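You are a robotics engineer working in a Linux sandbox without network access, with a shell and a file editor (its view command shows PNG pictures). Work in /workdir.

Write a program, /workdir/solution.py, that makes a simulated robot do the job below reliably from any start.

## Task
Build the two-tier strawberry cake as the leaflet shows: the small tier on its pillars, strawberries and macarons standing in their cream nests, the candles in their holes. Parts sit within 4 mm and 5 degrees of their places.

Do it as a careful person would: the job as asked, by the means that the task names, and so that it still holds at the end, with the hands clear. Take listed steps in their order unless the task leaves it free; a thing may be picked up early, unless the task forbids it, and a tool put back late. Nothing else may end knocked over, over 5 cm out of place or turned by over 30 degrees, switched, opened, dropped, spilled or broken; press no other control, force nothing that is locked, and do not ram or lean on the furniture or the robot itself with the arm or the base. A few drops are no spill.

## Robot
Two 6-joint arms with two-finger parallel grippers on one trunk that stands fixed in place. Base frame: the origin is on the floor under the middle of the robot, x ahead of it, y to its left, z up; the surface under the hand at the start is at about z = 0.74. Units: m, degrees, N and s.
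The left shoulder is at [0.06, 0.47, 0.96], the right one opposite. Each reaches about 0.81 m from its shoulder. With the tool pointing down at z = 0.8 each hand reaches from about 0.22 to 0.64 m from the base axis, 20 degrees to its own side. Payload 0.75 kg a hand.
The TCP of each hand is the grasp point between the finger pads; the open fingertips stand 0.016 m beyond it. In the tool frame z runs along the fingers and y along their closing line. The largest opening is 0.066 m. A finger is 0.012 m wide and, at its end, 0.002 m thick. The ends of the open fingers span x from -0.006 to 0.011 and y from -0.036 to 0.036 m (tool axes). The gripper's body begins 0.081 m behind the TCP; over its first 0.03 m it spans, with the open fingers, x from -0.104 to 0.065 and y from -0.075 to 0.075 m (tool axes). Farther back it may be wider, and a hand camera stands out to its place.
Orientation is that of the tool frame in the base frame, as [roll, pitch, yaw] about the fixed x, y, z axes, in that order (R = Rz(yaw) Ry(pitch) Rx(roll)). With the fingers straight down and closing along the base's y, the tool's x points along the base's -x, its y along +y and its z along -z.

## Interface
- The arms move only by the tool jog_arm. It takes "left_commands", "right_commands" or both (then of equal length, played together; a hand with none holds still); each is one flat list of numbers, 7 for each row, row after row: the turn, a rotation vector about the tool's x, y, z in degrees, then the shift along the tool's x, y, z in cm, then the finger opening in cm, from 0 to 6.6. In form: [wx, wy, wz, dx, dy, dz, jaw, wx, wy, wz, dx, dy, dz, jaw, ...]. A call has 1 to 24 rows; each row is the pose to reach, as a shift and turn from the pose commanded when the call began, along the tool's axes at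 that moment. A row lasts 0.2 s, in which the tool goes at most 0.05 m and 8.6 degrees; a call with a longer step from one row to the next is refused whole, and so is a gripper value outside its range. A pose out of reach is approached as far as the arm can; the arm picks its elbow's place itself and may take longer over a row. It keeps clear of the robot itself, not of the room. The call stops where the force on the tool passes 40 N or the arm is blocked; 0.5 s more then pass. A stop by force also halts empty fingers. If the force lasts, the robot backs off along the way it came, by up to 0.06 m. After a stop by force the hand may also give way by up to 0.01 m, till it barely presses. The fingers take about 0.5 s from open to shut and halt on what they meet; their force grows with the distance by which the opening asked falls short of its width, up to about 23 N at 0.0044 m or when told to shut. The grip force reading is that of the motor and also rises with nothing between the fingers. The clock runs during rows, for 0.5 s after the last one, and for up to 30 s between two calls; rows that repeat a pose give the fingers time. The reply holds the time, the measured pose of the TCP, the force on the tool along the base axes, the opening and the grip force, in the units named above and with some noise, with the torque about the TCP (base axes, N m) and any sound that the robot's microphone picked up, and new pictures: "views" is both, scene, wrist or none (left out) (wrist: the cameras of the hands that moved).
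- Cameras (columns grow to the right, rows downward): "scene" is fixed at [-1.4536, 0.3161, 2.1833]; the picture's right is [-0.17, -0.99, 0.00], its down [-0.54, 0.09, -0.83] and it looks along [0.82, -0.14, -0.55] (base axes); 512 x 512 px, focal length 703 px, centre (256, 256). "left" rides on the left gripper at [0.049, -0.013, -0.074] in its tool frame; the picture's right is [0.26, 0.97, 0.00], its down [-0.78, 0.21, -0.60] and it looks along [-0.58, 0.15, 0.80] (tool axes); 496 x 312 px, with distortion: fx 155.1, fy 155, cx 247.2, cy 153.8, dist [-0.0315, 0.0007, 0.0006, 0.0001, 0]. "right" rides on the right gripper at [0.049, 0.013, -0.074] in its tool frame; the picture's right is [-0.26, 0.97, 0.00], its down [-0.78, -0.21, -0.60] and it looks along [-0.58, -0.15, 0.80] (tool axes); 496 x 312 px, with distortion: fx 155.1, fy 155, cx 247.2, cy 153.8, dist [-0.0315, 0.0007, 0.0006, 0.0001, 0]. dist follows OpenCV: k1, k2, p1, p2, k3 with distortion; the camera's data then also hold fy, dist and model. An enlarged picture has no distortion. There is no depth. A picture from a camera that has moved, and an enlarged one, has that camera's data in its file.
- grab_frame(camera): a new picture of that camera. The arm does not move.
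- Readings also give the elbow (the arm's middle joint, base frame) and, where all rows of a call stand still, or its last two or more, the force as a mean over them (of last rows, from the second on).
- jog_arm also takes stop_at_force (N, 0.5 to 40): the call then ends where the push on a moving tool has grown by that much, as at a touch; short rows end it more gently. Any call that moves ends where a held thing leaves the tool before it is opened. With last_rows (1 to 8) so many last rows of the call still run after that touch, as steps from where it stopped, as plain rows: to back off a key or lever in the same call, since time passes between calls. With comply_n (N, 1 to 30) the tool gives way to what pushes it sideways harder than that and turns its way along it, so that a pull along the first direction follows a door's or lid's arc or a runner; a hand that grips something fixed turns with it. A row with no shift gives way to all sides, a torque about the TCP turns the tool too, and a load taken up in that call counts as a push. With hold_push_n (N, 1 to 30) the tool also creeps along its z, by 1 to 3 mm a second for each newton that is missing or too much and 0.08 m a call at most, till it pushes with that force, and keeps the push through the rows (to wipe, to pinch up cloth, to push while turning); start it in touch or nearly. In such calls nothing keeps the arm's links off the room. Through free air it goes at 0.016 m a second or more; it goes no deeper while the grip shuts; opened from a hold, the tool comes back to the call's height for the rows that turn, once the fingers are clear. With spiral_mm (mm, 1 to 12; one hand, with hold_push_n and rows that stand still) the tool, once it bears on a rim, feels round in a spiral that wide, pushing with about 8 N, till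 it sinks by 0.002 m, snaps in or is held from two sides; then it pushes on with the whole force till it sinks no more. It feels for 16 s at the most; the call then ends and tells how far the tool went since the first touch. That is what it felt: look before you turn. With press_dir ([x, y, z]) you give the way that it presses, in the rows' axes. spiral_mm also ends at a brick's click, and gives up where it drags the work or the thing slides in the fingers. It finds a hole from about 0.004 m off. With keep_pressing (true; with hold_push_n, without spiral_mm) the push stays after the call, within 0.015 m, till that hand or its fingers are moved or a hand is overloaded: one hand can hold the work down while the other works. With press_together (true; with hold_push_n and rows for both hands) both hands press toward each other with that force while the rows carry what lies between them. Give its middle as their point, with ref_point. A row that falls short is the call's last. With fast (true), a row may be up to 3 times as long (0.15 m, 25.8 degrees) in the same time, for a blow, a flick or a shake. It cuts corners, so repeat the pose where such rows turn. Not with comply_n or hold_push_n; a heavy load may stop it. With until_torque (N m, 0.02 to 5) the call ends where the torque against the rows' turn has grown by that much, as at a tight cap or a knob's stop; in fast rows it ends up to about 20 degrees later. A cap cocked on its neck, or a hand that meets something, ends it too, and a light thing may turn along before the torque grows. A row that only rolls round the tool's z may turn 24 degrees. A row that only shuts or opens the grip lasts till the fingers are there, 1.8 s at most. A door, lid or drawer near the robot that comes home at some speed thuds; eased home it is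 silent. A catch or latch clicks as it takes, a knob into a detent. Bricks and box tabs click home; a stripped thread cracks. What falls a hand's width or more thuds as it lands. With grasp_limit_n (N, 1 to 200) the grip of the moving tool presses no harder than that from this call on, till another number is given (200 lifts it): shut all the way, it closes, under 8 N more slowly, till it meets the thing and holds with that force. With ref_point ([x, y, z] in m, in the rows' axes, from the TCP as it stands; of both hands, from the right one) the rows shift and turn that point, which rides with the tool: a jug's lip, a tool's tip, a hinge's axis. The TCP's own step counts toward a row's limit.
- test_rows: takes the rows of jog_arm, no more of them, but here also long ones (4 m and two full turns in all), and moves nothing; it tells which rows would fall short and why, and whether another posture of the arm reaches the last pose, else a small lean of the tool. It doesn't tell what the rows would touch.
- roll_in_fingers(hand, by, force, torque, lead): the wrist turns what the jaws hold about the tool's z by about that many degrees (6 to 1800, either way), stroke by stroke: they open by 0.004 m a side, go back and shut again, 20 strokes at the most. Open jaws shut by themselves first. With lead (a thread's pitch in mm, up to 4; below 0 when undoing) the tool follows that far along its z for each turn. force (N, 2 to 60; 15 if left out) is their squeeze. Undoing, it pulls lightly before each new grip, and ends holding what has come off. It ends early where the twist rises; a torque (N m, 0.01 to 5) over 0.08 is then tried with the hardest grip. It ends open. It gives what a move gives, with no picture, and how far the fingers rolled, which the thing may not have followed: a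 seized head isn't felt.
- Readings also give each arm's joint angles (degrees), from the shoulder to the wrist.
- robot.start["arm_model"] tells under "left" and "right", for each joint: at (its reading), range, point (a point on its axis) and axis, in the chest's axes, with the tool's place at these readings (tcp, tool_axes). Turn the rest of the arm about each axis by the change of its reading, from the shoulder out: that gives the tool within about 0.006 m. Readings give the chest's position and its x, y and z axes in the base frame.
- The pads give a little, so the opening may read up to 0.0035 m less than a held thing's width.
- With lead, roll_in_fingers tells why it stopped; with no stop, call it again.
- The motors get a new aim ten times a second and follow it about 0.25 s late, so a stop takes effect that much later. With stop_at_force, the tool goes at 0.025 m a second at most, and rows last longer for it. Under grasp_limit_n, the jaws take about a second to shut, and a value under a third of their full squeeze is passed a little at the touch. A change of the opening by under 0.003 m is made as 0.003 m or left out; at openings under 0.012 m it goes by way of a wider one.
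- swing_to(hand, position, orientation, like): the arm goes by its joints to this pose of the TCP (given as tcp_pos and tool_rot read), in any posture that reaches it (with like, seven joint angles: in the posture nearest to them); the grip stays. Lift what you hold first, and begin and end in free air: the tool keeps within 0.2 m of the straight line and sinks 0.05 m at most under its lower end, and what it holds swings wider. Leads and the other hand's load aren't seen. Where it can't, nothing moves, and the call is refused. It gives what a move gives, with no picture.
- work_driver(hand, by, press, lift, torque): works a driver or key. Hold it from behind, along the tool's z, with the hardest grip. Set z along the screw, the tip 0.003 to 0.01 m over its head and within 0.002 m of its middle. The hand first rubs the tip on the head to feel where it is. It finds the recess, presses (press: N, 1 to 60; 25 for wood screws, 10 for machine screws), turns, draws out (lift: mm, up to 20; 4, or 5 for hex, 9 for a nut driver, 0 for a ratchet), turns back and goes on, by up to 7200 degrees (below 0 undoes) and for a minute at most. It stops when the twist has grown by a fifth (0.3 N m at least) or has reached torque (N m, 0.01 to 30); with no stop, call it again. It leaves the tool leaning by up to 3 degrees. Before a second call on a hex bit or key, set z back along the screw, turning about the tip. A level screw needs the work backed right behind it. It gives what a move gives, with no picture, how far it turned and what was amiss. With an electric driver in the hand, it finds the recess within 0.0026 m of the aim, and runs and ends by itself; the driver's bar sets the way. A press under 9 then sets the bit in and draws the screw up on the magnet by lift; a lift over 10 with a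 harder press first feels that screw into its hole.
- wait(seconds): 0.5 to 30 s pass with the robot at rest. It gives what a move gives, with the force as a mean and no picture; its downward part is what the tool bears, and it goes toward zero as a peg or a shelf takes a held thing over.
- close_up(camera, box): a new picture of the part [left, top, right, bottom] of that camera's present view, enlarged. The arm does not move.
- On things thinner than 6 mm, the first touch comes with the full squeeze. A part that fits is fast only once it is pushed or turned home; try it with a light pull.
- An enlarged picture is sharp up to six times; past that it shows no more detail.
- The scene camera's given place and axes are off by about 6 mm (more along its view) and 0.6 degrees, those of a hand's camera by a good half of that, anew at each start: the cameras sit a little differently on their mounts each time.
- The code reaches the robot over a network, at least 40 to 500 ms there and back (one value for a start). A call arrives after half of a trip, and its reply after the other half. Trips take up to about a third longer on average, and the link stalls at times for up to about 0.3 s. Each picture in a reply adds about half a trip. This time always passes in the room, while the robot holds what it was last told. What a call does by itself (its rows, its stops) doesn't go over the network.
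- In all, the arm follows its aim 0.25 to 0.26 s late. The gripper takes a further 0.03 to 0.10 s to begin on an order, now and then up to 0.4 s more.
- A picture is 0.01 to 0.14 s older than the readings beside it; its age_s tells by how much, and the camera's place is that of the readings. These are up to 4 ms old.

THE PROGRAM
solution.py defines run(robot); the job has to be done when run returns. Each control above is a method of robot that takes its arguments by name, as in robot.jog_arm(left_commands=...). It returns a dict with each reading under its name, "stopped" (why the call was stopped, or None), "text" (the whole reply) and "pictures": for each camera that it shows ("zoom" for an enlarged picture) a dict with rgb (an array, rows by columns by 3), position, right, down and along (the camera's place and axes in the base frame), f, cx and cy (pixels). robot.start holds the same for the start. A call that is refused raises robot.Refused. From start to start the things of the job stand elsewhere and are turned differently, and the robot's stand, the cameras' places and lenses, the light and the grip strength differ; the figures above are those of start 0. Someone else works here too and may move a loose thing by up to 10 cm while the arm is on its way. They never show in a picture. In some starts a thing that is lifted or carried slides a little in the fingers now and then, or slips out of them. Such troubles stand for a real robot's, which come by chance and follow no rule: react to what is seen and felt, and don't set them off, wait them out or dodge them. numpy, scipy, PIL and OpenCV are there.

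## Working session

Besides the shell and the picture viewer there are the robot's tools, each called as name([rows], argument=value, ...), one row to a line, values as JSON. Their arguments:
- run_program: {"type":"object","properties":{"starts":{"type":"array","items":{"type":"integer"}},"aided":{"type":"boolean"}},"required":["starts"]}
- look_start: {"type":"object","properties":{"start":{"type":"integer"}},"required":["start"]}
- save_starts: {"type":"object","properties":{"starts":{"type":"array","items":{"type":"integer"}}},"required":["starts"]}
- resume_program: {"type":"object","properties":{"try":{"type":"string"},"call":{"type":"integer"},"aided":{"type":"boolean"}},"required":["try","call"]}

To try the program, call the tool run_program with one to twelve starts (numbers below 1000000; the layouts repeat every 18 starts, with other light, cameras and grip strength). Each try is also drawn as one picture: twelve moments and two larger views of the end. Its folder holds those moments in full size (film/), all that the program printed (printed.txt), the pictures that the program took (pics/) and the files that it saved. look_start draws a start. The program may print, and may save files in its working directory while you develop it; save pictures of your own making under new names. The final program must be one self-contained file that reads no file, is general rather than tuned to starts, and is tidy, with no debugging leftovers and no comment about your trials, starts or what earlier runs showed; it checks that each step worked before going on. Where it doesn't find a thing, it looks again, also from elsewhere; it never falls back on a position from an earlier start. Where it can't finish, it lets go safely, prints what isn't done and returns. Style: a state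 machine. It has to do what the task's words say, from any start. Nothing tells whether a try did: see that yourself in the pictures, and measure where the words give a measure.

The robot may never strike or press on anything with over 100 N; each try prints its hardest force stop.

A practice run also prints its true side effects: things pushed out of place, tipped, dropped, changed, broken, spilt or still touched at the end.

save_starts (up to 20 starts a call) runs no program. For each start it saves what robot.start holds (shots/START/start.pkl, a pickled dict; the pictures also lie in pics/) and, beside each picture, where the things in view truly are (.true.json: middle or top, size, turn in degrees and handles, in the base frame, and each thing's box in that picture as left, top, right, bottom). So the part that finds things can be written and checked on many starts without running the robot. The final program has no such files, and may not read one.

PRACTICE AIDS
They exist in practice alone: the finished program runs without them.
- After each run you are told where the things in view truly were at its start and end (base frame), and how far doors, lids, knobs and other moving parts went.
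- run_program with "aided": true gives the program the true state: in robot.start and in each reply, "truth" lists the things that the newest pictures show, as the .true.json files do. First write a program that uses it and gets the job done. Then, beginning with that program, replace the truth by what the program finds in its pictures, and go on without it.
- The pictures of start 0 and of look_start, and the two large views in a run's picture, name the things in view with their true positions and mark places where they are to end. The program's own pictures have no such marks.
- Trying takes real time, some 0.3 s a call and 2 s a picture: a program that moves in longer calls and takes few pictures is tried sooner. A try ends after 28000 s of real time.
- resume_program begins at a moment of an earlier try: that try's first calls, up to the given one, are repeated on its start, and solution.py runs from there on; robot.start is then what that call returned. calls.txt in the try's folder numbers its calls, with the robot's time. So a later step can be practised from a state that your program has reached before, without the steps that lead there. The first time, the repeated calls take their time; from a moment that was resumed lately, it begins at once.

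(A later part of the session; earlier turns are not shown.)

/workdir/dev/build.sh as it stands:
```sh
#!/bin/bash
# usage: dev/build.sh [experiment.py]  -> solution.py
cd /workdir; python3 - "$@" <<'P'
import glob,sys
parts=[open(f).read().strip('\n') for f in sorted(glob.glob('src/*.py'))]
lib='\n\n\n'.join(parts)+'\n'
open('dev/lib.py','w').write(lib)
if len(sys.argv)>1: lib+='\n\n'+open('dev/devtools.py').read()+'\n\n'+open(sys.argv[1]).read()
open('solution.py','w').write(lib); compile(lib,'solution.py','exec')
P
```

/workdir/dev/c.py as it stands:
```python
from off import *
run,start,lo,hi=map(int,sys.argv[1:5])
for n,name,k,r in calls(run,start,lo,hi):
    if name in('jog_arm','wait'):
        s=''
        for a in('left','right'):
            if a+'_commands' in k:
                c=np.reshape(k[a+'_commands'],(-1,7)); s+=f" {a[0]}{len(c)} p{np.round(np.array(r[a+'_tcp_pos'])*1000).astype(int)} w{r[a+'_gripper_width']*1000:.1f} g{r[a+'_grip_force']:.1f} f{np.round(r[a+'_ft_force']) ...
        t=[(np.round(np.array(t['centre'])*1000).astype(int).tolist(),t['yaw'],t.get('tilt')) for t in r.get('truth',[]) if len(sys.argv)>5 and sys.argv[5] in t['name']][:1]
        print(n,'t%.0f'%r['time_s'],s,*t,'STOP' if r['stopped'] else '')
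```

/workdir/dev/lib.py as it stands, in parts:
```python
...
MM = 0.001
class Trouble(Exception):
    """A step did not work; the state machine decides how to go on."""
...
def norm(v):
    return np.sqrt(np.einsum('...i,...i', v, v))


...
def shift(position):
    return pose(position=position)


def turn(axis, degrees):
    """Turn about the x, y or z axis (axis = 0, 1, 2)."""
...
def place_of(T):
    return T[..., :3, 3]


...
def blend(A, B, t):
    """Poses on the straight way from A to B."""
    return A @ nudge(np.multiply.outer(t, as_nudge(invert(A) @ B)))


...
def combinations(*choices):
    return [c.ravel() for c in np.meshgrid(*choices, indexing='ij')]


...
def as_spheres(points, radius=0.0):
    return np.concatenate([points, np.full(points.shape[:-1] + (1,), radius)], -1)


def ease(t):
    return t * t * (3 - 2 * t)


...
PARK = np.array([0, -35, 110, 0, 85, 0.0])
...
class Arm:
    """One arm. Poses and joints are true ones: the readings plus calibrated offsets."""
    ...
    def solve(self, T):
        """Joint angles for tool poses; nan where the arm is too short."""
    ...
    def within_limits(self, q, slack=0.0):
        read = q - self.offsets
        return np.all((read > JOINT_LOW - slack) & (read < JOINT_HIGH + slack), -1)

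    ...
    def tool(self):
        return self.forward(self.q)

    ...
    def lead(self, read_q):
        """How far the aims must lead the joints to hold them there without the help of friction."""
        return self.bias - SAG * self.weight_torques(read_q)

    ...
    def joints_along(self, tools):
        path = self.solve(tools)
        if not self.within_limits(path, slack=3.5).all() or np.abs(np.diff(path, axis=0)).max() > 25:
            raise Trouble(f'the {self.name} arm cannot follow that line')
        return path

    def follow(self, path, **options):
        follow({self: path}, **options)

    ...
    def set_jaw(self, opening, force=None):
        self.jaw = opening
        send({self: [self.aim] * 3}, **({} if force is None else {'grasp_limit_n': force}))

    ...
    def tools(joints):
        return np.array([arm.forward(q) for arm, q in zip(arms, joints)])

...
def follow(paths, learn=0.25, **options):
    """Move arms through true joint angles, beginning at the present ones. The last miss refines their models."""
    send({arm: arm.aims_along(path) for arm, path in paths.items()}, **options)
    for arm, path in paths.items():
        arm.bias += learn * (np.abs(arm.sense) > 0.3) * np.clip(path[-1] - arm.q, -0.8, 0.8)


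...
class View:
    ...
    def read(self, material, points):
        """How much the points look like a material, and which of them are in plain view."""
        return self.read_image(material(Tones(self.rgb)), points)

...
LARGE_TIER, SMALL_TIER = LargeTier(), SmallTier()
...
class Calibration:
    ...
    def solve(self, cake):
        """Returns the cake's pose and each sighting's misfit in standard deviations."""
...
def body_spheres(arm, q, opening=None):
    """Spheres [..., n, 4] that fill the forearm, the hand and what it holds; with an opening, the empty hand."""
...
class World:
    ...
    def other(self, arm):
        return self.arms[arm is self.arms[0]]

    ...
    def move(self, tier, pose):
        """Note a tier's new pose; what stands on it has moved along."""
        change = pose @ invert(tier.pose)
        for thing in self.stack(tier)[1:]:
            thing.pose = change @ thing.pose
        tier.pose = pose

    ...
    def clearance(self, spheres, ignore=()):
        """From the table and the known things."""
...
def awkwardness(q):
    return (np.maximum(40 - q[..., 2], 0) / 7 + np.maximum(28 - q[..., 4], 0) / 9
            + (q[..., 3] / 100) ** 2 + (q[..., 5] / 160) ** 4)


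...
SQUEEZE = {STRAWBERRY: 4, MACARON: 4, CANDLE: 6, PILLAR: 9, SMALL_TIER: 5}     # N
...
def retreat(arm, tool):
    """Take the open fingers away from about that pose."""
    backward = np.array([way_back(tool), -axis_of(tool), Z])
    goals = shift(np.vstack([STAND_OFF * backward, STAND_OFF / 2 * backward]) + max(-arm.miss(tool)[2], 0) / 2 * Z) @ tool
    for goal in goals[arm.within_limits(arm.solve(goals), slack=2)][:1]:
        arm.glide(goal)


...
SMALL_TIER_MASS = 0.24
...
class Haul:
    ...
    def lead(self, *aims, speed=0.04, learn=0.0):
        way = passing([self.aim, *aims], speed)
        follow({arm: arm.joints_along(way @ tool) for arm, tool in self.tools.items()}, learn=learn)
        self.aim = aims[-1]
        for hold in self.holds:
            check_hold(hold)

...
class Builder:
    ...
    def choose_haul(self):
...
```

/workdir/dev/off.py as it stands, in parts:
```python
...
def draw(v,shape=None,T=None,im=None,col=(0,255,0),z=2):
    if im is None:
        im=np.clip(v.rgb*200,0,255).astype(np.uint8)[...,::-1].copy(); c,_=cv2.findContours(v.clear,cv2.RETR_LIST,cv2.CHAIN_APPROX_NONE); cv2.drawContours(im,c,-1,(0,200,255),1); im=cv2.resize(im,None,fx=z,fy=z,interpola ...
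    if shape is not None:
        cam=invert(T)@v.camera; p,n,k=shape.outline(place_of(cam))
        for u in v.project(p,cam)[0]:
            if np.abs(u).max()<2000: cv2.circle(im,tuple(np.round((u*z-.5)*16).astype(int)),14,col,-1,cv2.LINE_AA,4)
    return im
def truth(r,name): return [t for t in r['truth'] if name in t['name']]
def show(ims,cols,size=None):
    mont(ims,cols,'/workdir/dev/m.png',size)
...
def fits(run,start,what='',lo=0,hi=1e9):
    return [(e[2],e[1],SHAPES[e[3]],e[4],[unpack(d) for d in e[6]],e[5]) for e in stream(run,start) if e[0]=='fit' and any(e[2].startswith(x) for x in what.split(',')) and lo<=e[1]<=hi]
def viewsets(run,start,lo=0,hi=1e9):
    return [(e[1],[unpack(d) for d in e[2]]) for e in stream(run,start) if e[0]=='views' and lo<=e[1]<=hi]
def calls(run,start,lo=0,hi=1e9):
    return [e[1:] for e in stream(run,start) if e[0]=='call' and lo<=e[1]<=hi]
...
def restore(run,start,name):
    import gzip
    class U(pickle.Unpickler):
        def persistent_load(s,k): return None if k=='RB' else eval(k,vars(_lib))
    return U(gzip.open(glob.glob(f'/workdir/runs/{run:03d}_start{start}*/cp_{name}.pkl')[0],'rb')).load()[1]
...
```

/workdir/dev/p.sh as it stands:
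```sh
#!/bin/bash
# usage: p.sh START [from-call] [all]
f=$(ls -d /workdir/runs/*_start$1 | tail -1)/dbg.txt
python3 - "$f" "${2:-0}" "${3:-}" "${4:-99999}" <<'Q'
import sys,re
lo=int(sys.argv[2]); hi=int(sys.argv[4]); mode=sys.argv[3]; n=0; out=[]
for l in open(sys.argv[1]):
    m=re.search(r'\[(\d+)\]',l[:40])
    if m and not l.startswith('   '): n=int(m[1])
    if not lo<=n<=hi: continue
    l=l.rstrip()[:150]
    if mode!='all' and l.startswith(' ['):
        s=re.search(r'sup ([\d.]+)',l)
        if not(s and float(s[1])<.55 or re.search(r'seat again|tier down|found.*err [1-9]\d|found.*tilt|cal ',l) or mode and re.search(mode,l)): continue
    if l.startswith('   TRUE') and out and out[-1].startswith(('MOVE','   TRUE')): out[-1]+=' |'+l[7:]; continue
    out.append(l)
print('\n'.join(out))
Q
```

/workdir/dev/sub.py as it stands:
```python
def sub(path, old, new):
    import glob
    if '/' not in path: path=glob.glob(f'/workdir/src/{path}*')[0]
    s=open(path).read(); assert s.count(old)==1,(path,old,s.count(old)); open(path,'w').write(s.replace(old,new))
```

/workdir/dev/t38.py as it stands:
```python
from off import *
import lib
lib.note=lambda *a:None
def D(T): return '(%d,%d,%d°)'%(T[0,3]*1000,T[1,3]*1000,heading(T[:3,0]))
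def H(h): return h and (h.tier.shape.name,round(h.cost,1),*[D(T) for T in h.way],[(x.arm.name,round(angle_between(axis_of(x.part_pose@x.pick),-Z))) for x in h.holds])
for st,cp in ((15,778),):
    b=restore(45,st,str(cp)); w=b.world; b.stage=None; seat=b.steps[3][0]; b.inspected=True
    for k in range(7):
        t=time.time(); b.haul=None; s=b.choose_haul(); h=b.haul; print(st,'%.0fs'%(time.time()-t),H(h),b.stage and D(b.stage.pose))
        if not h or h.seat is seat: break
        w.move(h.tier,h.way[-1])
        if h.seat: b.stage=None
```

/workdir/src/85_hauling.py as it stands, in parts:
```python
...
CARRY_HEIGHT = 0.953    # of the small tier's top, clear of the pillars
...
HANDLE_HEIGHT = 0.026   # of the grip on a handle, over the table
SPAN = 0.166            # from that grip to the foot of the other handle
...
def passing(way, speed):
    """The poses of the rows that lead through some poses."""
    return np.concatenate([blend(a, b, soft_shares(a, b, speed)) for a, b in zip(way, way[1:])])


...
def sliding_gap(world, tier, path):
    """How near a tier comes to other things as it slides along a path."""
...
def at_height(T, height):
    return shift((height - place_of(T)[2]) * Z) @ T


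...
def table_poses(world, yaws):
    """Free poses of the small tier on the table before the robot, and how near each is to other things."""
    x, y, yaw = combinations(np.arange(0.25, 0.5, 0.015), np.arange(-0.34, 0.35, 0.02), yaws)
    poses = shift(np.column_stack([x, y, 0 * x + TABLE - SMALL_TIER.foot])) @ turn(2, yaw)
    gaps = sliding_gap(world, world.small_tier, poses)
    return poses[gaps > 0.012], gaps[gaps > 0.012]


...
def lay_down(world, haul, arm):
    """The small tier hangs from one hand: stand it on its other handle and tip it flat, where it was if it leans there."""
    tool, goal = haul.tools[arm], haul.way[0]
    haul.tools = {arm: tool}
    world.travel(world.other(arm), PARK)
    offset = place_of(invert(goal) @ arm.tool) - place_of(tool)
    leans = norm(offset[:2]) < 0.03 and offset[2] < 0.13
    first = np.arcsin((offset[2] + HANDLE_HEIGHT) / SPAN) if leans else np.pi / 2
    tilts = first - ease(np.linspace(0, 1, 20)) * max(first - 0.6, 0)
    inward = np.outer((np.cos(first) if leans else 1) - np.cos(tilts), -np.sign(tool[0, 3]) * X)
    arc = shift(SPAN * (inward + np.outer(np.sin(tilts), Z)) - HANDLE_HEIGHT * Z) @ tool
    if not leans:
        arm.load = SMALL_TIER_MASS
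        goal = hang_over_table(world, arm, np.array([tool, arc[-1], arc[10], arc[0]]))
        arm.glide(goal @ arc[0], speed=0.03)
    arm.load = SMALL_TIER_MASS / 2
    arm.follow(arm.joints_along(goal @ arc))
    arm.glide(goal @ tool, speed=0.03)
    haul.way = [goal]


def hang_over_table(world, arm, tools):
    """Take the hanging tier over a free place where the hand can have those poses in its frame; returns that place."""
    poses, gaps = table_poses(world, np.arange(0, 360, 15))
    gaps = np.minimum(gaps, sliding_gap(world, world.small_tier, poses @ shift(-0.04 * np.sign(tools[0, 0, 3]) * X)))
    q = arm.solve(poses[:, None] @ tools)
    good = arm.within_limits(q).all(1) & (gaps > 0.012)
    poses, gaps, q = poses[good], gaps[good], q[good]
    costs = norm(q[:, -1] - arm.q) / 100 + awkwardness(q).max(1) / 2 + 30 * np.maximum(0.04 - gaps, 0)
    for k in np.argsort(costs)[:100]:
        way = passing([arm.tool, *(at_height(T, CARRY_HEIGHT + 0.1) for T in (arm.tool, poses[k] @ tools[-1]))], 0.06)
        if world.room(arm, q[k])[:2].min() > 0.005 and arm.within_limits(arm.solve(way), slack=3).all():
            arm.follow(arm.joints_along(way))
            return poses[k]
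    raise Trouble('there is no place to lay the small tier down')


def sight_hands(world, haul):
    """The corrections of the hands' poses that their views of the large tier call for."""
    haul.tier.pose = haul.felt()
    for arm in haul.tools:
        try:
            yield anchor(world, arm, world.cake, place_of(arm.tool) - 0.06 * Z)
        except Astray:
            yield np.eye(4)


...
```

```bash
cd /workdir/dev; python3 - <<'E'
from sub import sub
import re
s=open('../src/85_hauling.py').read()
a=s.index('def hang_over_table'); b=s.index('def sight_hands')
s=s[:a]+'''def hang_over_table(world, arm, start, tools):
    """Take the hanging tier over the freest place, such as near its start, where the hand can have some poses in its
    frame; returns that place."""
    inward = -np.sign(tools[0, 0, 3]) * X
    x, y, yaw = combinations(np.arange(-0.14, 0.15, 0.02), np.arange(-0.14, 0.15, 0.02), np.arange(-60, 61, 15))
    poses = np.concatenate([start @ shift(np.column_stack([x, y, 0 * x])) @ turn(2, yaw),
                            table_poses(world, np.arange(0, 360, 15))[0]])
    q = arm.solve(poses[:, None] @ tools)
    poses, q = (each[arm.within_limits(q).all(1)] for each in (poses, q))
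    gaps = np.minimum(*(sliding_gap(world, world.small_tier, poses @ shift(by * inward)) for by in (0, 0.04)))
    costs = norm(q[:, -1] - arm.q) / 100 + awkwardness(q).max(1) / 2 + 100 * np.maximum(0.025 - gaps, 0)
    for k, height in product(np.argsort(costs)[:100], (CARRY_HEIGHT + 0.1, CARRY_HEIGHT + 0.06)):
        way = passing([arm.tool, *(at_height(T, height) for T in (arm.tool, poses[k] @ tools[-1]))], 0.06)
        room = world.clearance(body_spheres(arm, q[k]), ignore=(world.small_tier,)).min()
        if room > 0.005 and arm.within_limits(arm.solve(way), slack=3).all():
            arm.follow(arm.joints_along(way))
            return poses[k]
    raise Trouble('there is no place to lay the small tier down')


'''+s[b:]
s=s.replace("goal = hang_over_table(world, arm, np.array(","goal = hang_over_table(world, arm, goal, np.array(")
open('../src/85_hauling.py','w').write(s)
E
./build.sh; cat > t42.py <<'E'
exec(open('t38.py').read().split('for st,cp')[0])
Arm.follow=lambda s,p,**k:None
for st,cp in ((6,802),(12,1021),(3,835)):
  b=restore(45,st,str(cp)); w=b.world; seat=b.steps[3][0]; tier=w.small_tier; b.stage=None; b.inspected=True
  for _ in range(5):
    b.haul=None; b.choose_haul(); h=b.haul
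    if h.seat: break
    w.move(h.tier,h.way[-1])
  print(H(h))
  for hold in h.holds:
    arm=hold.arm; tool=hold.pick; arm.width=arm.jaw=.026; arm.aim_known=True; w.other(arm).read_q=PARK-w.other(arm).offsets
    for share in (0,1):
      T=blend(h.way[1],h.way[2],np.array([share]))[0]; arm.read_q=arm.solve(T@tool)-arm.offsets
      first=np.pi/2; tilts = first - ease(np.linspace(0, 1, 20)) * max(first - 0.6, 0)
      inward = np.outer(1 - np.cos(tilts), -np.sign(tool[0, 3]) * X)
      arc = shift(SPAN * (inward + np.outer(np.sin(tilts), Z)) - HANDLE_HEIGHT * Z) @ tool
      try: g=hang_over_table(w,arm,h.way[0],np.array([tool, arc[-1], arc[10], arc[0]])); print('  ',arm.name,share,D(g),round(float(sliding_gap(w,tier,g))*1000))
      except Trouble as t: print('  ',arm.name,share,t)
E
timeout 560 python3 t42.py
```

```text
('small tier', np.float64(3.9), '(357,-226,-62°)', '(357,-226,-62°)', '(446,-6,-93°)', '(446,-6,-93°)', [('left', 30), ('right', 37)])
   left 0 there is no place to lay the small tier down
   left 1 (295,160,-105°) 13
   right 0 (430,-340,-59°) 53
   right 1 (456,-287,-92°) 29
('small tier', np.float64(2.7), '(325,-219,-75°)', '(325,-219,-75°)', '(481,-47,-90°)', '(481,-47,-90°)', [('left', 30), ('right', 45)])
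   left 0 there is no place to lay the small tier down
   left 1 (295,80,-120°) 30
   right 0 (360,-355,-75°) 104
   right 1 (445,-320,-75°) 26
('small tier', np.float64(2.7), '(295,-219,-86°)', '(295,-219,-86°)', '(526,-20,-86°)', '(526,-20,-86°)', [('left', 38), ('right', 30)])
   left 0 (280,-59,-105°) 38
   left 1 (295,-19,-120°) 35
   right 0 (303,-359,-86°) 56
   right 1 (460,-279,-75°) 34
```

```bash
cd /workdir/dev; python3 - <<'E'
from sub import sub
sub('85','''    for k, height in product(np.argsort(costs)[:100], (CARRY_HEIGHT + 0.1, CARRY_HEIGHT + 0.06)):
        way = passing([arm.tool, *(at_height(T, height) for T in (arm.tool, poses[k] @ tools[-1]))], 0.06)
        room = world.clearance(body_spheres(arm, q[k]), ignore=(world.small_tier,)).min()
        if room > 0.005 and arm.within_limits(arm.solve(way), slack=3).all():
''','''    for k, height in product(np.argsort(costs)[:200], CARRY_HEIGHT + np.array([0.1, 0.06, 0, -0.035])):
        way = passing([arm.tool, *(at_height(T, height) for T in (arm.tool, poses[k] @ tools[-1]))], 0.06)
        swept = world.clearance(as_spheres(place_of(way)[:, None] - SPAN / 2 * Z, 0.07), ignore=(world.small_tier,))
        room = world.clearance(body_spheres(arm, q[k]), ignore=(world.small_tier,)).min()
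        if room > 0.005 and swept.min() >= min(swept[0] - MM, 0) and arm.within_limits(arm.solve(way), slack=3).all():
''')
E
./build.sh; timeout 560 python3 t42.py
```

```text
('small tier', np.float64(3.9), '(357,-226,-62°)', '(357,-226,-62°)', '(446,-6,-93°)', '(446,-6,-93°)', [('left', 30), ('right', 37)])
   left 0 (295,140,-120°) 14
   left 1 (295,160,-105°) 13
   right 0 (430,-340,-59°) 53
   right 1 (456,-287,-92°) 29
('small tier', np.float64(2.7), '(325,-219,-75°)', '(325,-219,-75°)', '(481,-47,-90°)', '(481,-47,-90°)', [('left', 30), ('right', 45)])
   left 0 (265,-79,-90°) 22
   left 1 (295,80,-120°) 30
   right 0 (360,-355,-75°) 104
   right 1 (445,-320,-75°) 26
('small tier', np.float64(2.7), '(295,-219,-86°)', '(295,-219,-86°)', '(526,-20,-86°)', '(526,-20,-86°)', [('left', 38), ('right', 30)])
   left 0 (280,-59,-105°) 38
   left 1 (295,-19,-120°) 35
   right 0 (303,-359,-86°) 56
   right 1 (460,-279,-75°) 34
```

```bash
cd /workdir; cat > dev/e1.py <<'E'
MOST_TROUBLES=10
def RESUME(rb):
    b=restore('/workdir/runs/045_start6/cp_802.pkl'); b.stage=None; return b
STOP=lambda b: b.world.small_tier.seat and not b.doubts
_ct=carry_tier; N=[0]
def carry_tier(haul,goal):
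    N[0]+=1
    if N[0]!=2: return _ct(haul,goal)
    for arm in haul.tools: arm.load = SMALL_TIER_MASS / 2
    haul.lead(at_height(haul.aim, CARRY_HEIGHT), speed=0.06, learn=0.3)
    arm=list(haul.tools)[0]; arm.set_jaw(0.05); retreat(arm,arm.tool); arm.set_jaw(0)
    raise Trouble('test')
E
dev/build.sh dev/e1.py
```

```text
(no output)
```

resume_program(try="045_start6", call=802, aided=true)

```text
start 6: the program ran to its end; ended at 1619 s after 45 calls; force stops 0; side effects: none; picture: runs/048_start6/film.png
truly, at the start (base frame, m): large cake tier middle [0.434, -0.007, 0.781], turned -93.0 degrees; small cake tier middle [0.43, -0.303, 0.774], turned -157.0 degrees; cake pillar middle [0.624, -0.229, 0.798], turned -91.0 degrees; cake pillar middle [0.624, -0.281, 0.798], turned -91.0 degrees; cake pillar middle [0.623, -0.333, 0.798], turned -91.0 degrees; cake pillar middle [0.623, -0.385, 0.798], turned -91.0 degrees; birthday candle middle [0.573, -0.215, 0.788], turned -91.0 degrees; birthday candle middle [0.572, -0.261, 0.788], turned -91.0 degrees; birthday candle middle [0.572, -0.307, 0.788], turned -91.0 degrees; birthday candle middle [0.571, -0.353, 0.788], turned -91.0 degrees; birthday candle middle [0.571, -0.399, 0.788], turned -91.0 degrees; hulled strawberry middle [0.324, 0.399, 0.759], turned -176.0 degrees; hulled strawberry middle [0.392, 0.136, 0.754], turned 165.0 degrees; hulled strawberry middle [0.625, 0.417, 0.759], turned -60.0 degrees; hulled strawberry middle [0.533, 0.409, 0.759], turned 120.0 degrees; hulled strawberry middle [0.649, 0.272, 0.759], turned 12.0 degrees
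truly, at the end (base frame, m): large cake tier middle [0.434, -0.007, 0.781], turned -93.0 degrees; small cake tier middle [0.435, -0.007, 0.892], turned -93.0 degrees; cake pillar middle [0.467, 0.022, 0.818], turned -60.0 degrees; cake pillar middle [0.406, 0.025, 0.818], turned -54.0 degrees; cake pillar middle [0.463, -0.039, 0.818], turned -60.0 degrees; cake pillar middle [0.403, -0.035, 0.818], turned -41.0 degrees; birthday candle middle [0.573, -0.215, 0.788], turned -91.0 degrees; birthday candle middle [0.572, -0.261, 0.788], turned -91.0 degrees; birthday candle middle [0.572, -0.307, 0.788], turned -91.0 degrees; birthday candle middle [0.571, -0.353, 0.788], turned -91.0 degrees; birthday candle middle [0.571, -0.399, 0.788], turned -91.0 degrees; hulled strawberry middle [0.377, 0.057, 0.835], turned 145.0 degrees; hulled strawberry middle [0.392, 0.136, 0.754], turned 165.0 degrees; hulled strawberry middle [0.37, -0.064, 0.835], turned -77.0 degrees; hulled strawberry middle [0.497, 0.05, 0.835], turned 18.0 degrees; hulled strawberry middle [0.49, -0.07, 0.835], turned -46.0 degrees
```

```bash
cd /workdir; dev/p.sh 6 800 | head -50; cd dev;  python3 c.py 48 6 819 830 small | cut -c1-170
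```

```text
><lambda> [802] t1515
>choose_haul [802] t1515
HAUL [802] t1515 small tier c3.9 (357,-226,-62°) (357,-226,-62°) (446,-6,-93°) (446,-6,-93°) seat [('left', 30), ('right', 37)]
 [829] tier down [0. 0. 0.] [ 1.   0.3 15.1]
>locate [833] t1597
 [847] seat again sup 0.71 [163 104  64] [113  82  40] [-0.1  0.2  0.3  0.5  0.6  0.3]
real 115 cpu 2 sim 1618.3 {'jog_arm': array([ 34. , 108.2]), 'close_up': array([11. ,  5.3])}
819 t1560  l1 p[ 320 -148  908] w23.8 g4.2 f[-2  7 -6] r1 p[ 383 -301  916] w23.8 g4.3 f[ 3  0 -5] ([347, -224, 919], -63.0, 3) 
820 t1566  l24 p[430  56 919] w23.8 g4.3 f[ 3 -4 -3] r24 p[ 422 -109  911] w23.8 g3.8 f[-7 -5 -1] ([428, -25, 922], -91.0, 1) 
821 t1568  l6 p[440  75 920] w23.8 g4.7 f[-1  0 -2] r6 p[426 -90 911] w23.8 g3.7 f[-8 -6 -2] ([436, -7, 922], -93.0, 1) 
822 t1570  l10 p[441  75 906] w23.8 g4.0 f[-2  1  1] r10 p[427 -89 897] w23.8 g3.6 f[ 0 -1  2] ([437, -6, 908], -93.0, 1) 
825 t1576  l24 p[439  74 903] w23.8 g4.4 f[2 0 2] r24 p[425 -91 896] w23.8 g3.5 f[1 1 2] ([434, -7, 906], -93.0, 0) 
826 t1578  l2 p[439  74 903] w23.8 g4.7 f[1 0 3] r2 p[425 -91 895] w23.8 g4.1 f[1 0 2] ([434, -7, 905], -93.0, 0) 
827 t1583  l24 p[439  75 903] w23.8 g4.4 f[ 1 -1  1] r24 p[424 -89 894] w23.8 g4.1 f[-1  0  2] ([434, -6, 905], -94.0, 1) 
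828 t1584  l2 p[439  75 903] w23.8 g4.2 f[1 0 2] r2 p[425 -90 894] w23.8 g3.8 f[-1 -1  3] ([434, -6, 904], -94.0, 1) 
829 t1586  l8 p[441  74 900] w23.8 g3.8 f[ 2 -1  4] r8 p[426 -89 892] w23.8 g3.8 f[ 0 -1  4] ([436, -6, 903], -94.0, 0) 
830 t1588  l2 p[440  74 900] w23.8 g4.4 f[-1  0 -1] r2 p[426 -89 892] w23.8 g4.3 f[ 1  1 -1] ([435, -6, 903], -94.0, 0) 
```

```bash
cd /workdir/dev; for r in 45 47 48; do echo $r; python3 c.py $r 6 812 819 small | cut -c1-150; done; grep -c . ../runs/047_start6/calls.txt ../runs/048_start6/calls.txt; grep -n -i "slip\|moved\|someone" ../runs/047_start6/calls.txt | head
```

```text
45
812 t1537  l12 p[ 314 -140  795] w42.1 g0.0 f[-6 14  2] ([348, -226, 774], -63.0, 0) 
813 t1540  l13 p[ 315 -140  794] w42.1 g0.0 f[-5 11  3] ([348, -226, 774], -63.0, 0) 
814 t1544  l13 p[ 314 -140  792] w42.1 g0.0 f[-7 15  2] ([348, -226, 774], -63.0, 0) 
815 t1547  l11 p[ 318 -146  765] w42.1 g0.0 f[-7 16  3] ([348, -226, 774], -63.0, 0) 
816 t1549  l3 p[ 318 -146  765] w25.7 g3.0 f[-3  9  1] ([348, -226, 774], -63.0, 0) 
817 t1552  r12 p[ 386 -309  794] w39.8 g0.1 f[2 0 4] ([348, -226, 774], -63.0, 0) 
818 t1555  r11 p[ 382 -301  769] w39.8 g0.1 f[ 2 -1  2] ([348, -226, 774], -63.0, 0) 
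819 t1558  r3 p[ 381 -301  768] w24.2 g5.2 f[ 3 -3  4] ([347, -226, 774], -63.0, 0) 
47
812 t1540  l13 p[ 316 -140  794] w42.1 g0.1 f[-6 13  2] ([348, -226, 774], -63.0, 0) 
813 t1543  l13 p[ 314 -140  793] w42.1 g0.0 f[-8 16  3] ([348, -226, 774], -63.0, 0) 
814 t1546  l11 p[ 318 -146  766] w42.1 g0.0 f[-8 16  3] ([348, -226, 774], -63.0, 0) 
815 t1549  l3 p[ 318 -147  765] w25.7 g2.5 f[-4 10  2] ([348, -226, 774], -62.0, 0) 
816 t1552  r12 p[ 387 -309  794] w39.8 g0.1 f[ 2 -1  3] ([348, -226, 774], -62.0, 0) 
817 t1555  r11 p[ 382 -301  769] w39.8 g0.0 f[2 0 2] ([348, -226, 774], -62.0, 0) 
818 t1557  r3 p[ 381 -300  768] w25.0 g2.3 f[ 2 -2  4] ([347, -226, 774], -63.0, 0) 
819 t1562  l24 p[ 317 -145  882] w23.8 g5.3 f[-5 15 -2] r24 p[ 381 -301  894] w0.0 g0.3 f[ 0 -1  0] ([334, -203, 819], -64.0, 50) STOP
48
812 t1540  l13 p[ 314 -141  793] w41.0 g0.1 f[-6 14  3] ([348, -226, 774], -63.0, 0) 
813 t1543  l11 p[ 318 -146  768] w41.0 g0.1 f[-6 16  3] ([348, -226, 774], -63.0, 0) 
814 t1545  l3 p[ 319 -148  768] w25.7 g2.5 f[ 1 -2  1] ([348, -226, 774], -62.0, 0) 
815 t1548  r12 p[ 387 -309  794] w41.7 g0.1 f[2 0 2] ([348, -226, 774], -63.0, 0) 
816 t1551  r11 p[ 383 -301  770] w41.7 g0.0 f[ 3 -1  4] ([348, -226, 774], -63.0, 0) 
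817 t1554  r3 p[ 382 -300  768] w23.8 g4.1 f[-2 -1  2] ([348, -226, 774], -63.0, 0) 
818 t1560  l24 p[ 320 -148  908] w23.8 g4.5 f[-3  6 -5] r24 p[ 382 -301  915] w23.8 g3.4 f[ 1  1 -6] ([347, -224, 919], -63.0, 3) 
819 t1560  l1 p[ 320 -148  908] w23.8 g4.2 f[-2  7 -6] r1 p[ 383 -301  916] w23.8 g4.3 f[ 3  0 -5] ([347, -224, 919], -63.0, 3) 
../runs/047_start6/calls.txt:1118
../runs/048_start6/calls.txt:847
```

```bash
cd /workdir; cat > dev/e1.py <<'E'
MOST_TROUBLES=10
def RESUME(rb):
    b=restore('/workdir/runs/045_start6/cp_802.pkl'); b.stage=None; return b
STOP=lambda b: b.world.small_tier.seat and not b.doubts
_ct=carry_tier; N=[0]
def carry_tier(haul,goal):
    N[0]+=1
    if N[0]>2: return _ct(haul,goal)
    for arm in haul.tools: arm.load = SMALL_TIER_MASS / 2
    haul.lead(at_height(haul.aim, CARRY_HEIGHT-0.035*(N[0]==1)), speed=0.06, learn=0.3)
    arm=list(haul.tools)[N[0]==1]; arm.set_jaw(0.05); retreat(arm,arm.tool); arm.set_jaw(0)
    raise Trouble('test')
E
dev/build.sh dev/e1.py
```

```text
(no output)
```

resume_program(try="045_start6", call=802, aided=true)

```text
start 6: the program ran to its end; ended at 1860 s after 169 calls; force stops 0; side effects: none; picture: runs/049_start6/film.png
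truly, at the start (base frame, m): large cake tier middle [0.434, -0.007, 0.781], turned -93.0 degrees; small cake tier middle [0.43, -0.303, 0.774], turned -157.0 degrees; cake pillar middle [0.624, -0.229, 0.798], turned -91.0 degrees; cake pillar middle [0.624, -0.281, 0.798], turned -91.0 degrees; cake pillar middle [0.623, -0.333, 0.798], turned -91.0 degrees; cake pillar middle [0.623, -0.385, 0.798], turned -91.0 degrees; birthday candle middle [0.573, -0.215, 0.788], turned -91.0 degrees; birthday candle middle [0.572, -0.261, 0.788], turned -91.0 degrees; birthday candle middle [0.572, -0.307, 0.788], turned -91.0 degrees; birthday candle middle [0.571, -0.353, 0.788], turned -91.0 degrees; birthday candle middle [0.571, -0.399, 0.788], turned -91.0 degrees; hulled strawberry middle [0.324, 0.399, 0.759], turned -176.0 degrees; hulled strawberry middle [0.392, 0.136, 0.754], turned 165.0 degrees; hulled strawberry middle [0.625, 0.417, 0.759], turned -60.0 degrees; hulled strawberry middle [0.533, 0.409, 0.759], turned 120.0 degrees; hulled strawberry middle [0.649, 0.272, 0.759], turned 12.0 degrees
truly, at the end (base frame, m): 
carry_tier: test
carry_tier: test
return_tier: a move ended early: stopped in row 14 (right hand): the held thing left the tool; the commanded pose is now the measured one
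locate: the small tier is nowhere to be seen
locate: the small tier is nowhere to be seen
the small tier is lost
survey: the small tier is nowhere to be seen
Not done: 1 x small tier, 1 x strawberry, 5 x candle
```

```bash
cd /workdir; dev/p.sh 6 800 | head -50; cd dev;  python3 c.py 49 6 818 832 small | cut -c1-170
```

```text
><lambda> [802] t1515
>choose_haul [802] t1515
HAUL [802] t1515 small tier c3.9 (357,-226,-62°) (357,-226,-62°) (446,-6,-93°) (446,-6,-93°) seat [('left', 30), ('right', 37)]
TROUBLE [823] carry_tier test ['carry_tier', 'carry_tier']
>recover [823] t1575
>return_tier [823] t1575
>locate [829] t1594
>choose_haul [838] t1615
>inspect [838] t1615
 [866] seat again sup 0.92 [49 48 48] [43 45 45] [-1.1  0.3  0.3  0.2 -0.7 -7.6]
>choose_haul [866] t1668
HAUL [866] t1668 small tier c7.1 (360,-228,-60°) (360,-228,-60°) (446,-6,-93°) (446,-6,-93°) seat [('left', 30), ('right', 15)]
TROUBLE [887] carry_tier test ['carry_tier', 'carry_tier']
>recover [887] t1728
>return_tier [887] t1728
   !! 890 jog_arm stopped in row 14 (right hand): the held thing left the tool; the commanded pose is now the measured one []
TROUBLE [890] return_tier a move ended early: stopped in row 14 (right hand): the held thing left the tool; the commanded pose is now the measured one
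>recover [890] t1742
>return_tier [890] t1742
>locate [893] t1749
 [901] small sup 0.05 [168 172] [ 5 11] [  0.3   2.7  -2.8   0.   -0.  -57.8]
 [907] small sup 0.06 [165 180 173 173 178] [10  8 15 12 11] [-2.9  1.3 -5.1  0.   0.   6.1]
TROUBLE [907] locate the small tier is nowhere to be seen ['locate', 'locate_small_tier', 'find_small_tier']
>recover [907] t1771
>locate [909] t1776
 [914] small sup 0.06 [174 161] [12  7] [ -0.7   6.5  -0.5   0.1   0.  -52.8]
 [920] small sup 0.05 [174 162 173 176 175] [11  7  3  7 15] [  0.1   5.8  -2.3   0.2   0.1 -53.6]
TROUBLE [920] locate the small tier is nowhere to be seen ['locate', 'locate_small_tier', 'find_small_tier']
>recover [920] t1794
>locate [920] t1794
>survey [920] t1794
TROUBLE [970] survey the small tier is nowhere to be seen ['survey', 'survey', 'find_small_tier']
>finish [970] t1857
   TRUE [ 0.6  0.2 -0. ] 0 | [-0.2  0.6 -0. ] 0 | [ 0.2  0.4 -0. ] 0 | [-0.6  0.8 -0. ] 0 | [-0.3  0.7 -0.2] 0 | [-0.3 -0.7 -0.2] 0 | [-0.7  0.7 -0.2] 0 | [-0.7  0.3 -0.2] 0
real 273 cpu 9 sim 1860.3 {'jog_arm': array([104., 239.]), 'close_up': array([64., 26.]), 'swing_to': array([1. , 0.4])}
818 t1558  r11 p[ 383 -301  768] w41.7 g0.0 f[1 0 2] ([348, -226, 774], -62.0, 0) 
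819 t1561  r3 p[ 382 -300  767] w24.2 g4.0 f[ 5 -1  3] ([348, -226, 774], -63.0, 0) 
820 t1566  l22 p[ 319 -147  870] w23.8 g5.2 f[ 0  1 -6] r22 p[ 381 -300  878] w23.8 g3.8 f[ 0  0 -6] ([347, -224, 884], -63.0, 3) 
821 t1567  r3 p[ 383 -301  881] w49.9 g0.1 f[-1  0 -3] ([338, -208, 815], -64.0, 45) 
822 t1571  r16 p[ 390 -314  929] w49.9 g0.1 f[ 0  0 -5] ([338, -208, 816], -64.0, 46) 
823 t1575  r3 p[ 391 -315  930] w0.0 g22.3 f[ 1  1 -4] ([338, -207, 817], -64.0, 47) 
824 t1579  r14 p[ 289 -476 1131] w0.0 g22.2 f[3 1 3] ([337, -207, 817], -64.0, 48) 
825 t1584  l21 p[ 301 -117  829] w24.2 g4.4 f[  7 -16  -5] ([329, -192, 795], -63.0, 25) 
826 t1588  l18 p[ 317 -151  774] w24.2 g5.3 f[-6 16  5] ([350, -229, 774], -60.0, 0) 
827 t1589  l2 p[ 317 -151  774] w24.2 g5.1 f[ 1 -3 -1] ([350, -229, 774], -60.0, 0) 
828 t1590  l5 p[ 316 -152  774] w37.1 g0.1 f[ 0  0 -2] ([350, -229, 774], -60.0, 0) 
829 t1594  l16 p[ 312 -139  819] w37.1 g0.0 f[  6 -17  -4] ([350, -229, 774], -60.0, 0) 
830 t1599  l18 p[ 423  232 1107] w37.1 g0.0 f[ 8 -5  4] ([350, -229, 774], -60.0, 0) 
831 t1602  l13 p[ 285  472 1127] w37.1 g0.0 f[ 4 -2  4] ([350, -229, 774], -60.0, 0) 
832 t1606  r18 p[ 423  -86 1016] w0.0 g22.0 f[-5 -9 -2] ([350, -229, 774], -60.0, 0) 
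```

```bash
cd /workdir/dev; python3 c.py 49 6 884 894 small | cut -c1-170
```

```text
884 t1718  l1 p[ 319 -151  902] w24.2 g3.0 f[-4  6 -6] r1 p[ 388 -305  915] w24.2 g4.7 f[ 0  1 -6] ([348, -227, 916], -62.0, 4) 
885 t1720  l3 p[ 318 -152  907] w49.9 g0.2 f[-4  9 -3] ([390, -304, 823], 116.0, 104) 
886 t1724  l16 p[ 312 -142  958] w49.9 g0.1 f[ 3 -7 -3] ([390, -304, 823], 117.0, 104) 
887 t1728  l3 p[ 311 -143  963] w0.0 g18.7 f[ 0 -4 -2] ([390, -304, 823], 117.0, 104) 
888 t1734  l24 p[ 286  471 1129] w0.0 g18.9 f[ 4 -2  4] ([391, -303, 824], 117.0, 103) 
889 t1735  l2 p[ 283  473 1128] w0.0 g18.8 f[ 5 -2  4] ([391, -303, 824], 117.0, 103) 
890 t1742  r24 p[ 389 -306  994] w4.7 g0.0 f[ 0  0 -1] STOP
891 t1744  r2 p[ 389 -306  994] w0.0 g14.8 f[-2  0  1] 
892 t1745  r5 p[ 389 -306  994] w12.9 g0.1 f[0 0 1] 
893 t1749  r16 p[ 392 -313 1041] w12.9 g0.1 f[-2 -1 -6] 
```

```bash
cd /workdir/dev; cat > t43.py <<'E'
from off import *
ims=[]
for n,vs in viewsets(49,6,890,980):
    for v in vs[:: max(1,len(vs)//9)]: ims.append(cv2.resize(draw(v,z=1),(400,252)))
print(len(ims))
for n,name,k,r in calls(49,6,890,980):
    t=truth(r,'small') if 'truth' in r else []
    if t: print(n,np.round(np.array(t[0]['centre'])*1000),t[0].get('tilt')); break
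show(ims[:9],3)
E
timeout 100 python3 t43.py
```

```text
0Traceback (most recent call last):
  File "/workdir/dev/t43.py", line 9, in <module>
    show(ims[:9],3)
    ~~~~^^^^^^^^^^^
  File "/workdir/dev/off.py", line 21, in show
    mont(ims,cols,'/workdir/dev/m.png',size)
    ~~~~^^^^^^^^^^^^^^^^^^^^^^^^^^^^^^^^^^^^
  File "/workdir/dev/mont.py", line 4, in mont
    h=max(i.shape[0] for i in ims); w=max(i.shape[1] for i in ims)
ValueError: max() iterable argument is empty
```

```bash
cd /workdir/dev; ls ../runs/049_start6/pics | wc -l; ls ../runs/049_start6/pics | tail -5; cat > t43.py <<'E'
from off import *
F=fits(49,6,'small',895,925)
ims=[cv2.resize(draw(v,z=1),(400,252)) for f in F[1:2] for v in f[4]]
show(ims[:6],3)
E
timeout 100 python3 t43.py
```

```text
130
995_zoom.png
997_zoom.json
997_zoom.png
998_zoom.json
998_zoom.png
```

View /workdir/dev/m.png

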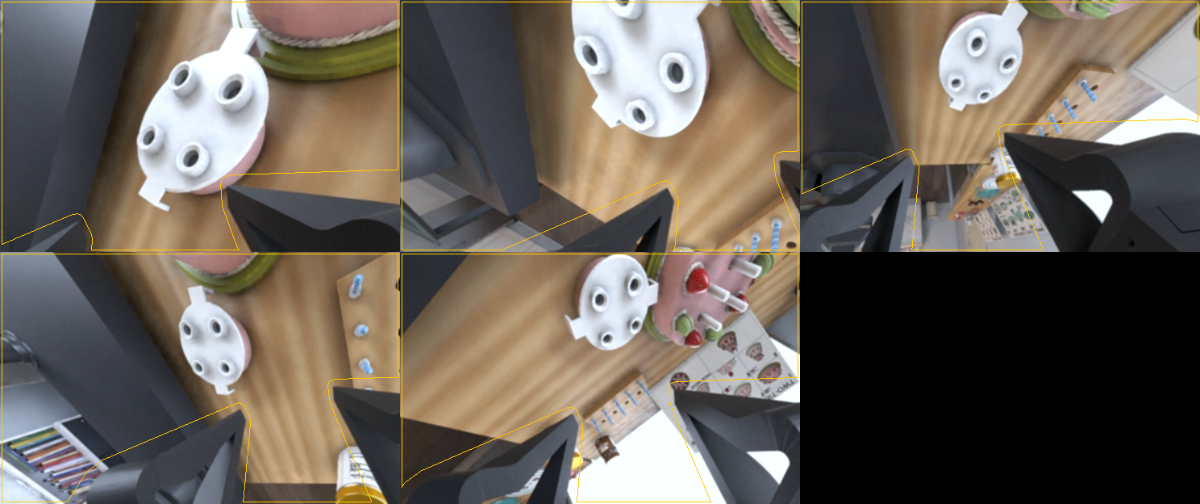

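```bash
cd /workdir/dev; python3 - <<'E'
from sub import sub
sub('85',"CARRY_HEIGHT + np.array([0.1, 0.06, 0, -0.035])):","CARRY_HEIGHT + np.array([-0.035, 0, 0.06, 0.1])):")
sub('85',"for T in (arm.tool, poses[k] @ tools[-1]))], 0.06)","for T in (arm.tool, poses[k] @ tools[-1]))], 0.03)")
E
cd ..; cat > dev/e1.py <<'E'
MOST_TROUBLES=4
SQUEEZE[SMALL_TIER]=11
def RESUME(rb):
    b=restore('/workdir/runs/045_start6/cp_802.pkl'); b.stage=None; return b
STOP=lambda b: N[0] and not b.doubts
_ct=carry_tier; N=[0]
def carry_tier(haul,goal):
    N[0]+=1
    for arm in haul.tools: arm.load = SMALL_TIER_MASS / 2
    haul.lead(at_height(haul.aim, CARRY_HEIGHT), speed=0.06, learn=0.3)
    arm=list(haul.tools)[0]; arm.set_jaw(0.05); retreat(arm,arm.tool); arm.set_jaw(0)
    raise Trouble('test')
E
dev/build.sh dev/e1.py
```

```text
(no output)
```

resume_program(try="045_start6", call=802, aided=true)

```text
start 6: the program ran to its end; ended at 1519 s after 1 calls; force stops 0; side effects: none; picture: runs/050_start6/film.png
truly, at the start (base frame, m): large cake tier middle [0.434, -0.007, 0.781], turned -93.0 degrees; small cake tier middle [0.43, -0.303, 0.774], turned -157.0 degrees; cake pillar middle [0.624, -0.229, 0.798], turned -91.0 degrees; cake pillar middle [0.624, -0.281, 0.798], turned -91.0 degrees; cake pillar middle [0.623, -0.333, 0.798], turned -91.0 degrees; cake pillar middle [0.623, -0.385, 0.798], turned -91.0 degrees; birthday candle middle [0.573, -0.215, 0.788], turned -91.0 degrees; birthday candle middle [0.572, -0.261, 0.788], turned -91.0 degrees; birthday candle middle [0.572, -0.307, 0.788], turned -91.0 degrees; birthday candle middle [0.571, -0.353, 0.788], turned -91.0 degrees; birthday candle middle [0.571, -0.399, 0.788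], turned -91.0 degrees; hulled strawberry middle [0.324, 0.399, 0.759], turned -176.0 degrees; hulled strawberry middle [0.392, 0.136, 0.754], turned 165.0 degrees; hulled strawberry middle [0.625, 0.417, 0.759], turned -60.0 degrees; hulled strawberry middle [0.533, 0.409, 0.759], turned 120.0 degrees; hulled strawberry middle [0.649, 0.272, 0.759], turned 12.0 degrees
truly, at the end (base frame, m): large cake tier middle [0.434, -0.007, 0.781], turned -93.0 degrees; small cake tier middle [0.348, -0.226, 0.774], turned -63.0 degrees; cake pillar middle [0.466, 0.022, 0.818], turned -64.0 degrees; cake pillar middle [0.405, 0.026, 0.818], turned -53.0 degrees; cake pillar middle [0.463, -0.039, 0.818], turned -57.0 degrees; cake pillar middle [0.402, -0.035, 0.818], turned -43.0 degrees; birthday candle middle [0.573, -0.215, 0.788], turned -91.0 degrees; birthday candle middle [0.572, -0.261, 0.788], turned -91.0 degrees; birthday candle middle [0.572, -0.307, 0.788], turned -91.0 degrees; birthday candle middle [0.571, -0.353, 0.788], turned -91.0 degrees; birthday candle middle [0.571, -0.399, 0.788], turned -91.0 degrees; hulled strawberry middle [0.377, 0.057, 0.835], turned 145.0 degrees; hulled strawberry middle [0.392, 0.136, 0.754], turned 165.0 degrees; hulled strawberry middle [0.37, -0.064, 0.835], turned -77.0 degrees; hulled strawberry middle [0.497, 0.05, 0.835], turned 18.0 degrees; hulled strawberry middle [0.49, -0.07, 0.835], turned -46.0 degrees
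Not done: 1 x small tier, 1 x strawberry, 5 x candle
```

```bash
cd /workdir; dev/p.sh 6 800 | head -30; cd dev;  python3 c.py 50 6 817 840 small | cut -c1-170
```

```text
><lambda> [802] t1515
>finish [802] t1515
real 2 cpu 1 sim 1518.5 {'jog_arm': array([1. , 1.7])}
```

```bash
cd /workdir; sed -i 's/MOST_TROUBLES=4/MOST_TROUBLES=9/' dev/e1.py; dev/build.sh dev/e1.py; grep TROUBLE runs/045_start6/dbg.txt | cut -c1-170 | head
```

```text
TROUBLE [326] insert the strawberry does not go into its seat ['insert', 'lower']
TROUBLE [448] insert the strawberry does not go into its seat ['insert', 'lower']
TROUBLE [632] carry the macaron cannot be set down there as it is held ['carry', 'bring_over', 'aim_at_seat']
TROUBLE [633] carry the macaron cannot be set down there as it is held ['carry', 'bring_over', 'aim_at_seat']
TROUBLE [634] carry the macaron cannot be set down there as it is held ['carry', 'bring_over', 'aim_at_seat']
TROUBLE [820] carry_tier a move ended early: stopped in row 19 (right hand): the held thing left the tool; the commanded pose is now the measured one ['carry_tier', 'carr
TROUBLE [823] return_tier a move ended early: stopped in row 11 (left hand): the held thing left the tool; the commanded pose is now the measured one ['return_tier', 'car
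TROUBLE [823] return_tier the left arm cannot follow that line ['return_tier', 'carry_tier', 'lead', 'joints_along']
TROUBLE [844] locate the small tier is nowhere to be seen ['locate', 'locate_small_tier', 'find_small_tier']
TROUBLE [854] locate the small tier is nowhere to be seen ['locate', 'locate_small_tier', 'find_small_tier']
```

resume_program(try="045_start6", call=802, aided=true)

```text
start 6: the program ran to its end; ended at 1742 s after 111 calls; force stops 0; side effects: none; picture: runs/051_start6/film.png
truly, at the start (base frame, m): large cake tier middle [0.434, -0.007, 0.781], turned -93.0 degrees; small cake tier middle [0.43, -0.303, 0.774], turned -157.0 degrees; cake pillar middle [0.624, -0.229, 0.798], turned -91.0 degrees; cake pillar middle [0.624, -0.281, 0.798], turned -91.0 degrees; cake pillar middle [0.623, -0.333, 0.798], turned -91.0 degrees; cake pillar middle [0.623, -0.385, 0.798], turned -91.0 degrees; birthday candle middle [0.573, -0.215, 0.788], turned -91.0 degrees; birthday candle middle [0.572, -0.261, 0.788], turned -91.0 degrees; birthday candle middle [0.572, -0.307, 0.788], turned -91.0 degrees; birthday candle middle [0.571, -0.353, 0.788], turned -91.0 degrees; birthday candle middle [0.571, -0.399, 0.788], turned -91.0 degrees; hulled strawberry middle [0.324, 0.399, 0.759], turned -176.0 degrees; hulled strawberry middle [0.392, 0.136, 0.754], turned 165.0 degrees; hulled strawberry middle [0.625, 0.417, 0.759], turned -60.0 degrees; hulled strawberry middle [0.533, 0.409, 0.759], turned 120.0 degrees; hulled strawberry middle [0.649, 0.272, 0.759], turned 12.0 degrees
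truly, at the end (base frame, m): large cake tier middle [0.434, -0.007, 0.781], turned -93.0 degrees; small cake tier middle [0.424, -0.419, 0.774], turned 116.0 degrees; cake pillar middle [0.466, 0.022, 0.818], turned -64.0 degrees; cake pillar middle [0.405, 0.026, 0.818], turned -53.0 degrees; cake pillar middle [0.463, -0.039, 0.818], turned -57.0 degrees; cake pillar middle [0.402, -0.035, 0.818], turned -43.0 degrees; birthday candle middle [0.573, -0.215, 0.788], turned -91.0 degrees; birthday candle middle [0.572, -0.261, 0.788], turned -91.0 degrees; birthday candle middle [0.572, -0.307, 0.788], turned -91.0 degrees; birthday candle middle [0.571, -0.353, 0.788], turned -91.0 degrees; birthday candle middle [0.571, -0.399, 0.788], turned -91.0 degrees; hulled strawberry middle [0.377, 0.057, 0.835], turned 145.0 degrees; hulled strawberry middle [0.392, 0.136, 0.754], turned 165.0 degrees; hulled strawberry middle [0.37, -0.064, 0.835], turned -77.0 degrees; hulled strawberry middle [0.497, 0.05, 0.835], turned 18.0 degrees; hulled strawberry middle [0.49, -0.07, 0.835], turned -46.0 degrees
carry_tier: a move ended early: stopped in row 3 (right hand): the held thing left the tool; the commanded pose is now the measured one
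return_tier: the small tier has slipped in the right hand
locate: the small tier is nowhere to be seen
locate: the small tier is nowhere to be seen
the small tier is lost
survey: the small tier is nowhere to be seen
Not done: 1 x small tier, 1 x strawberry, 5 x candle
```

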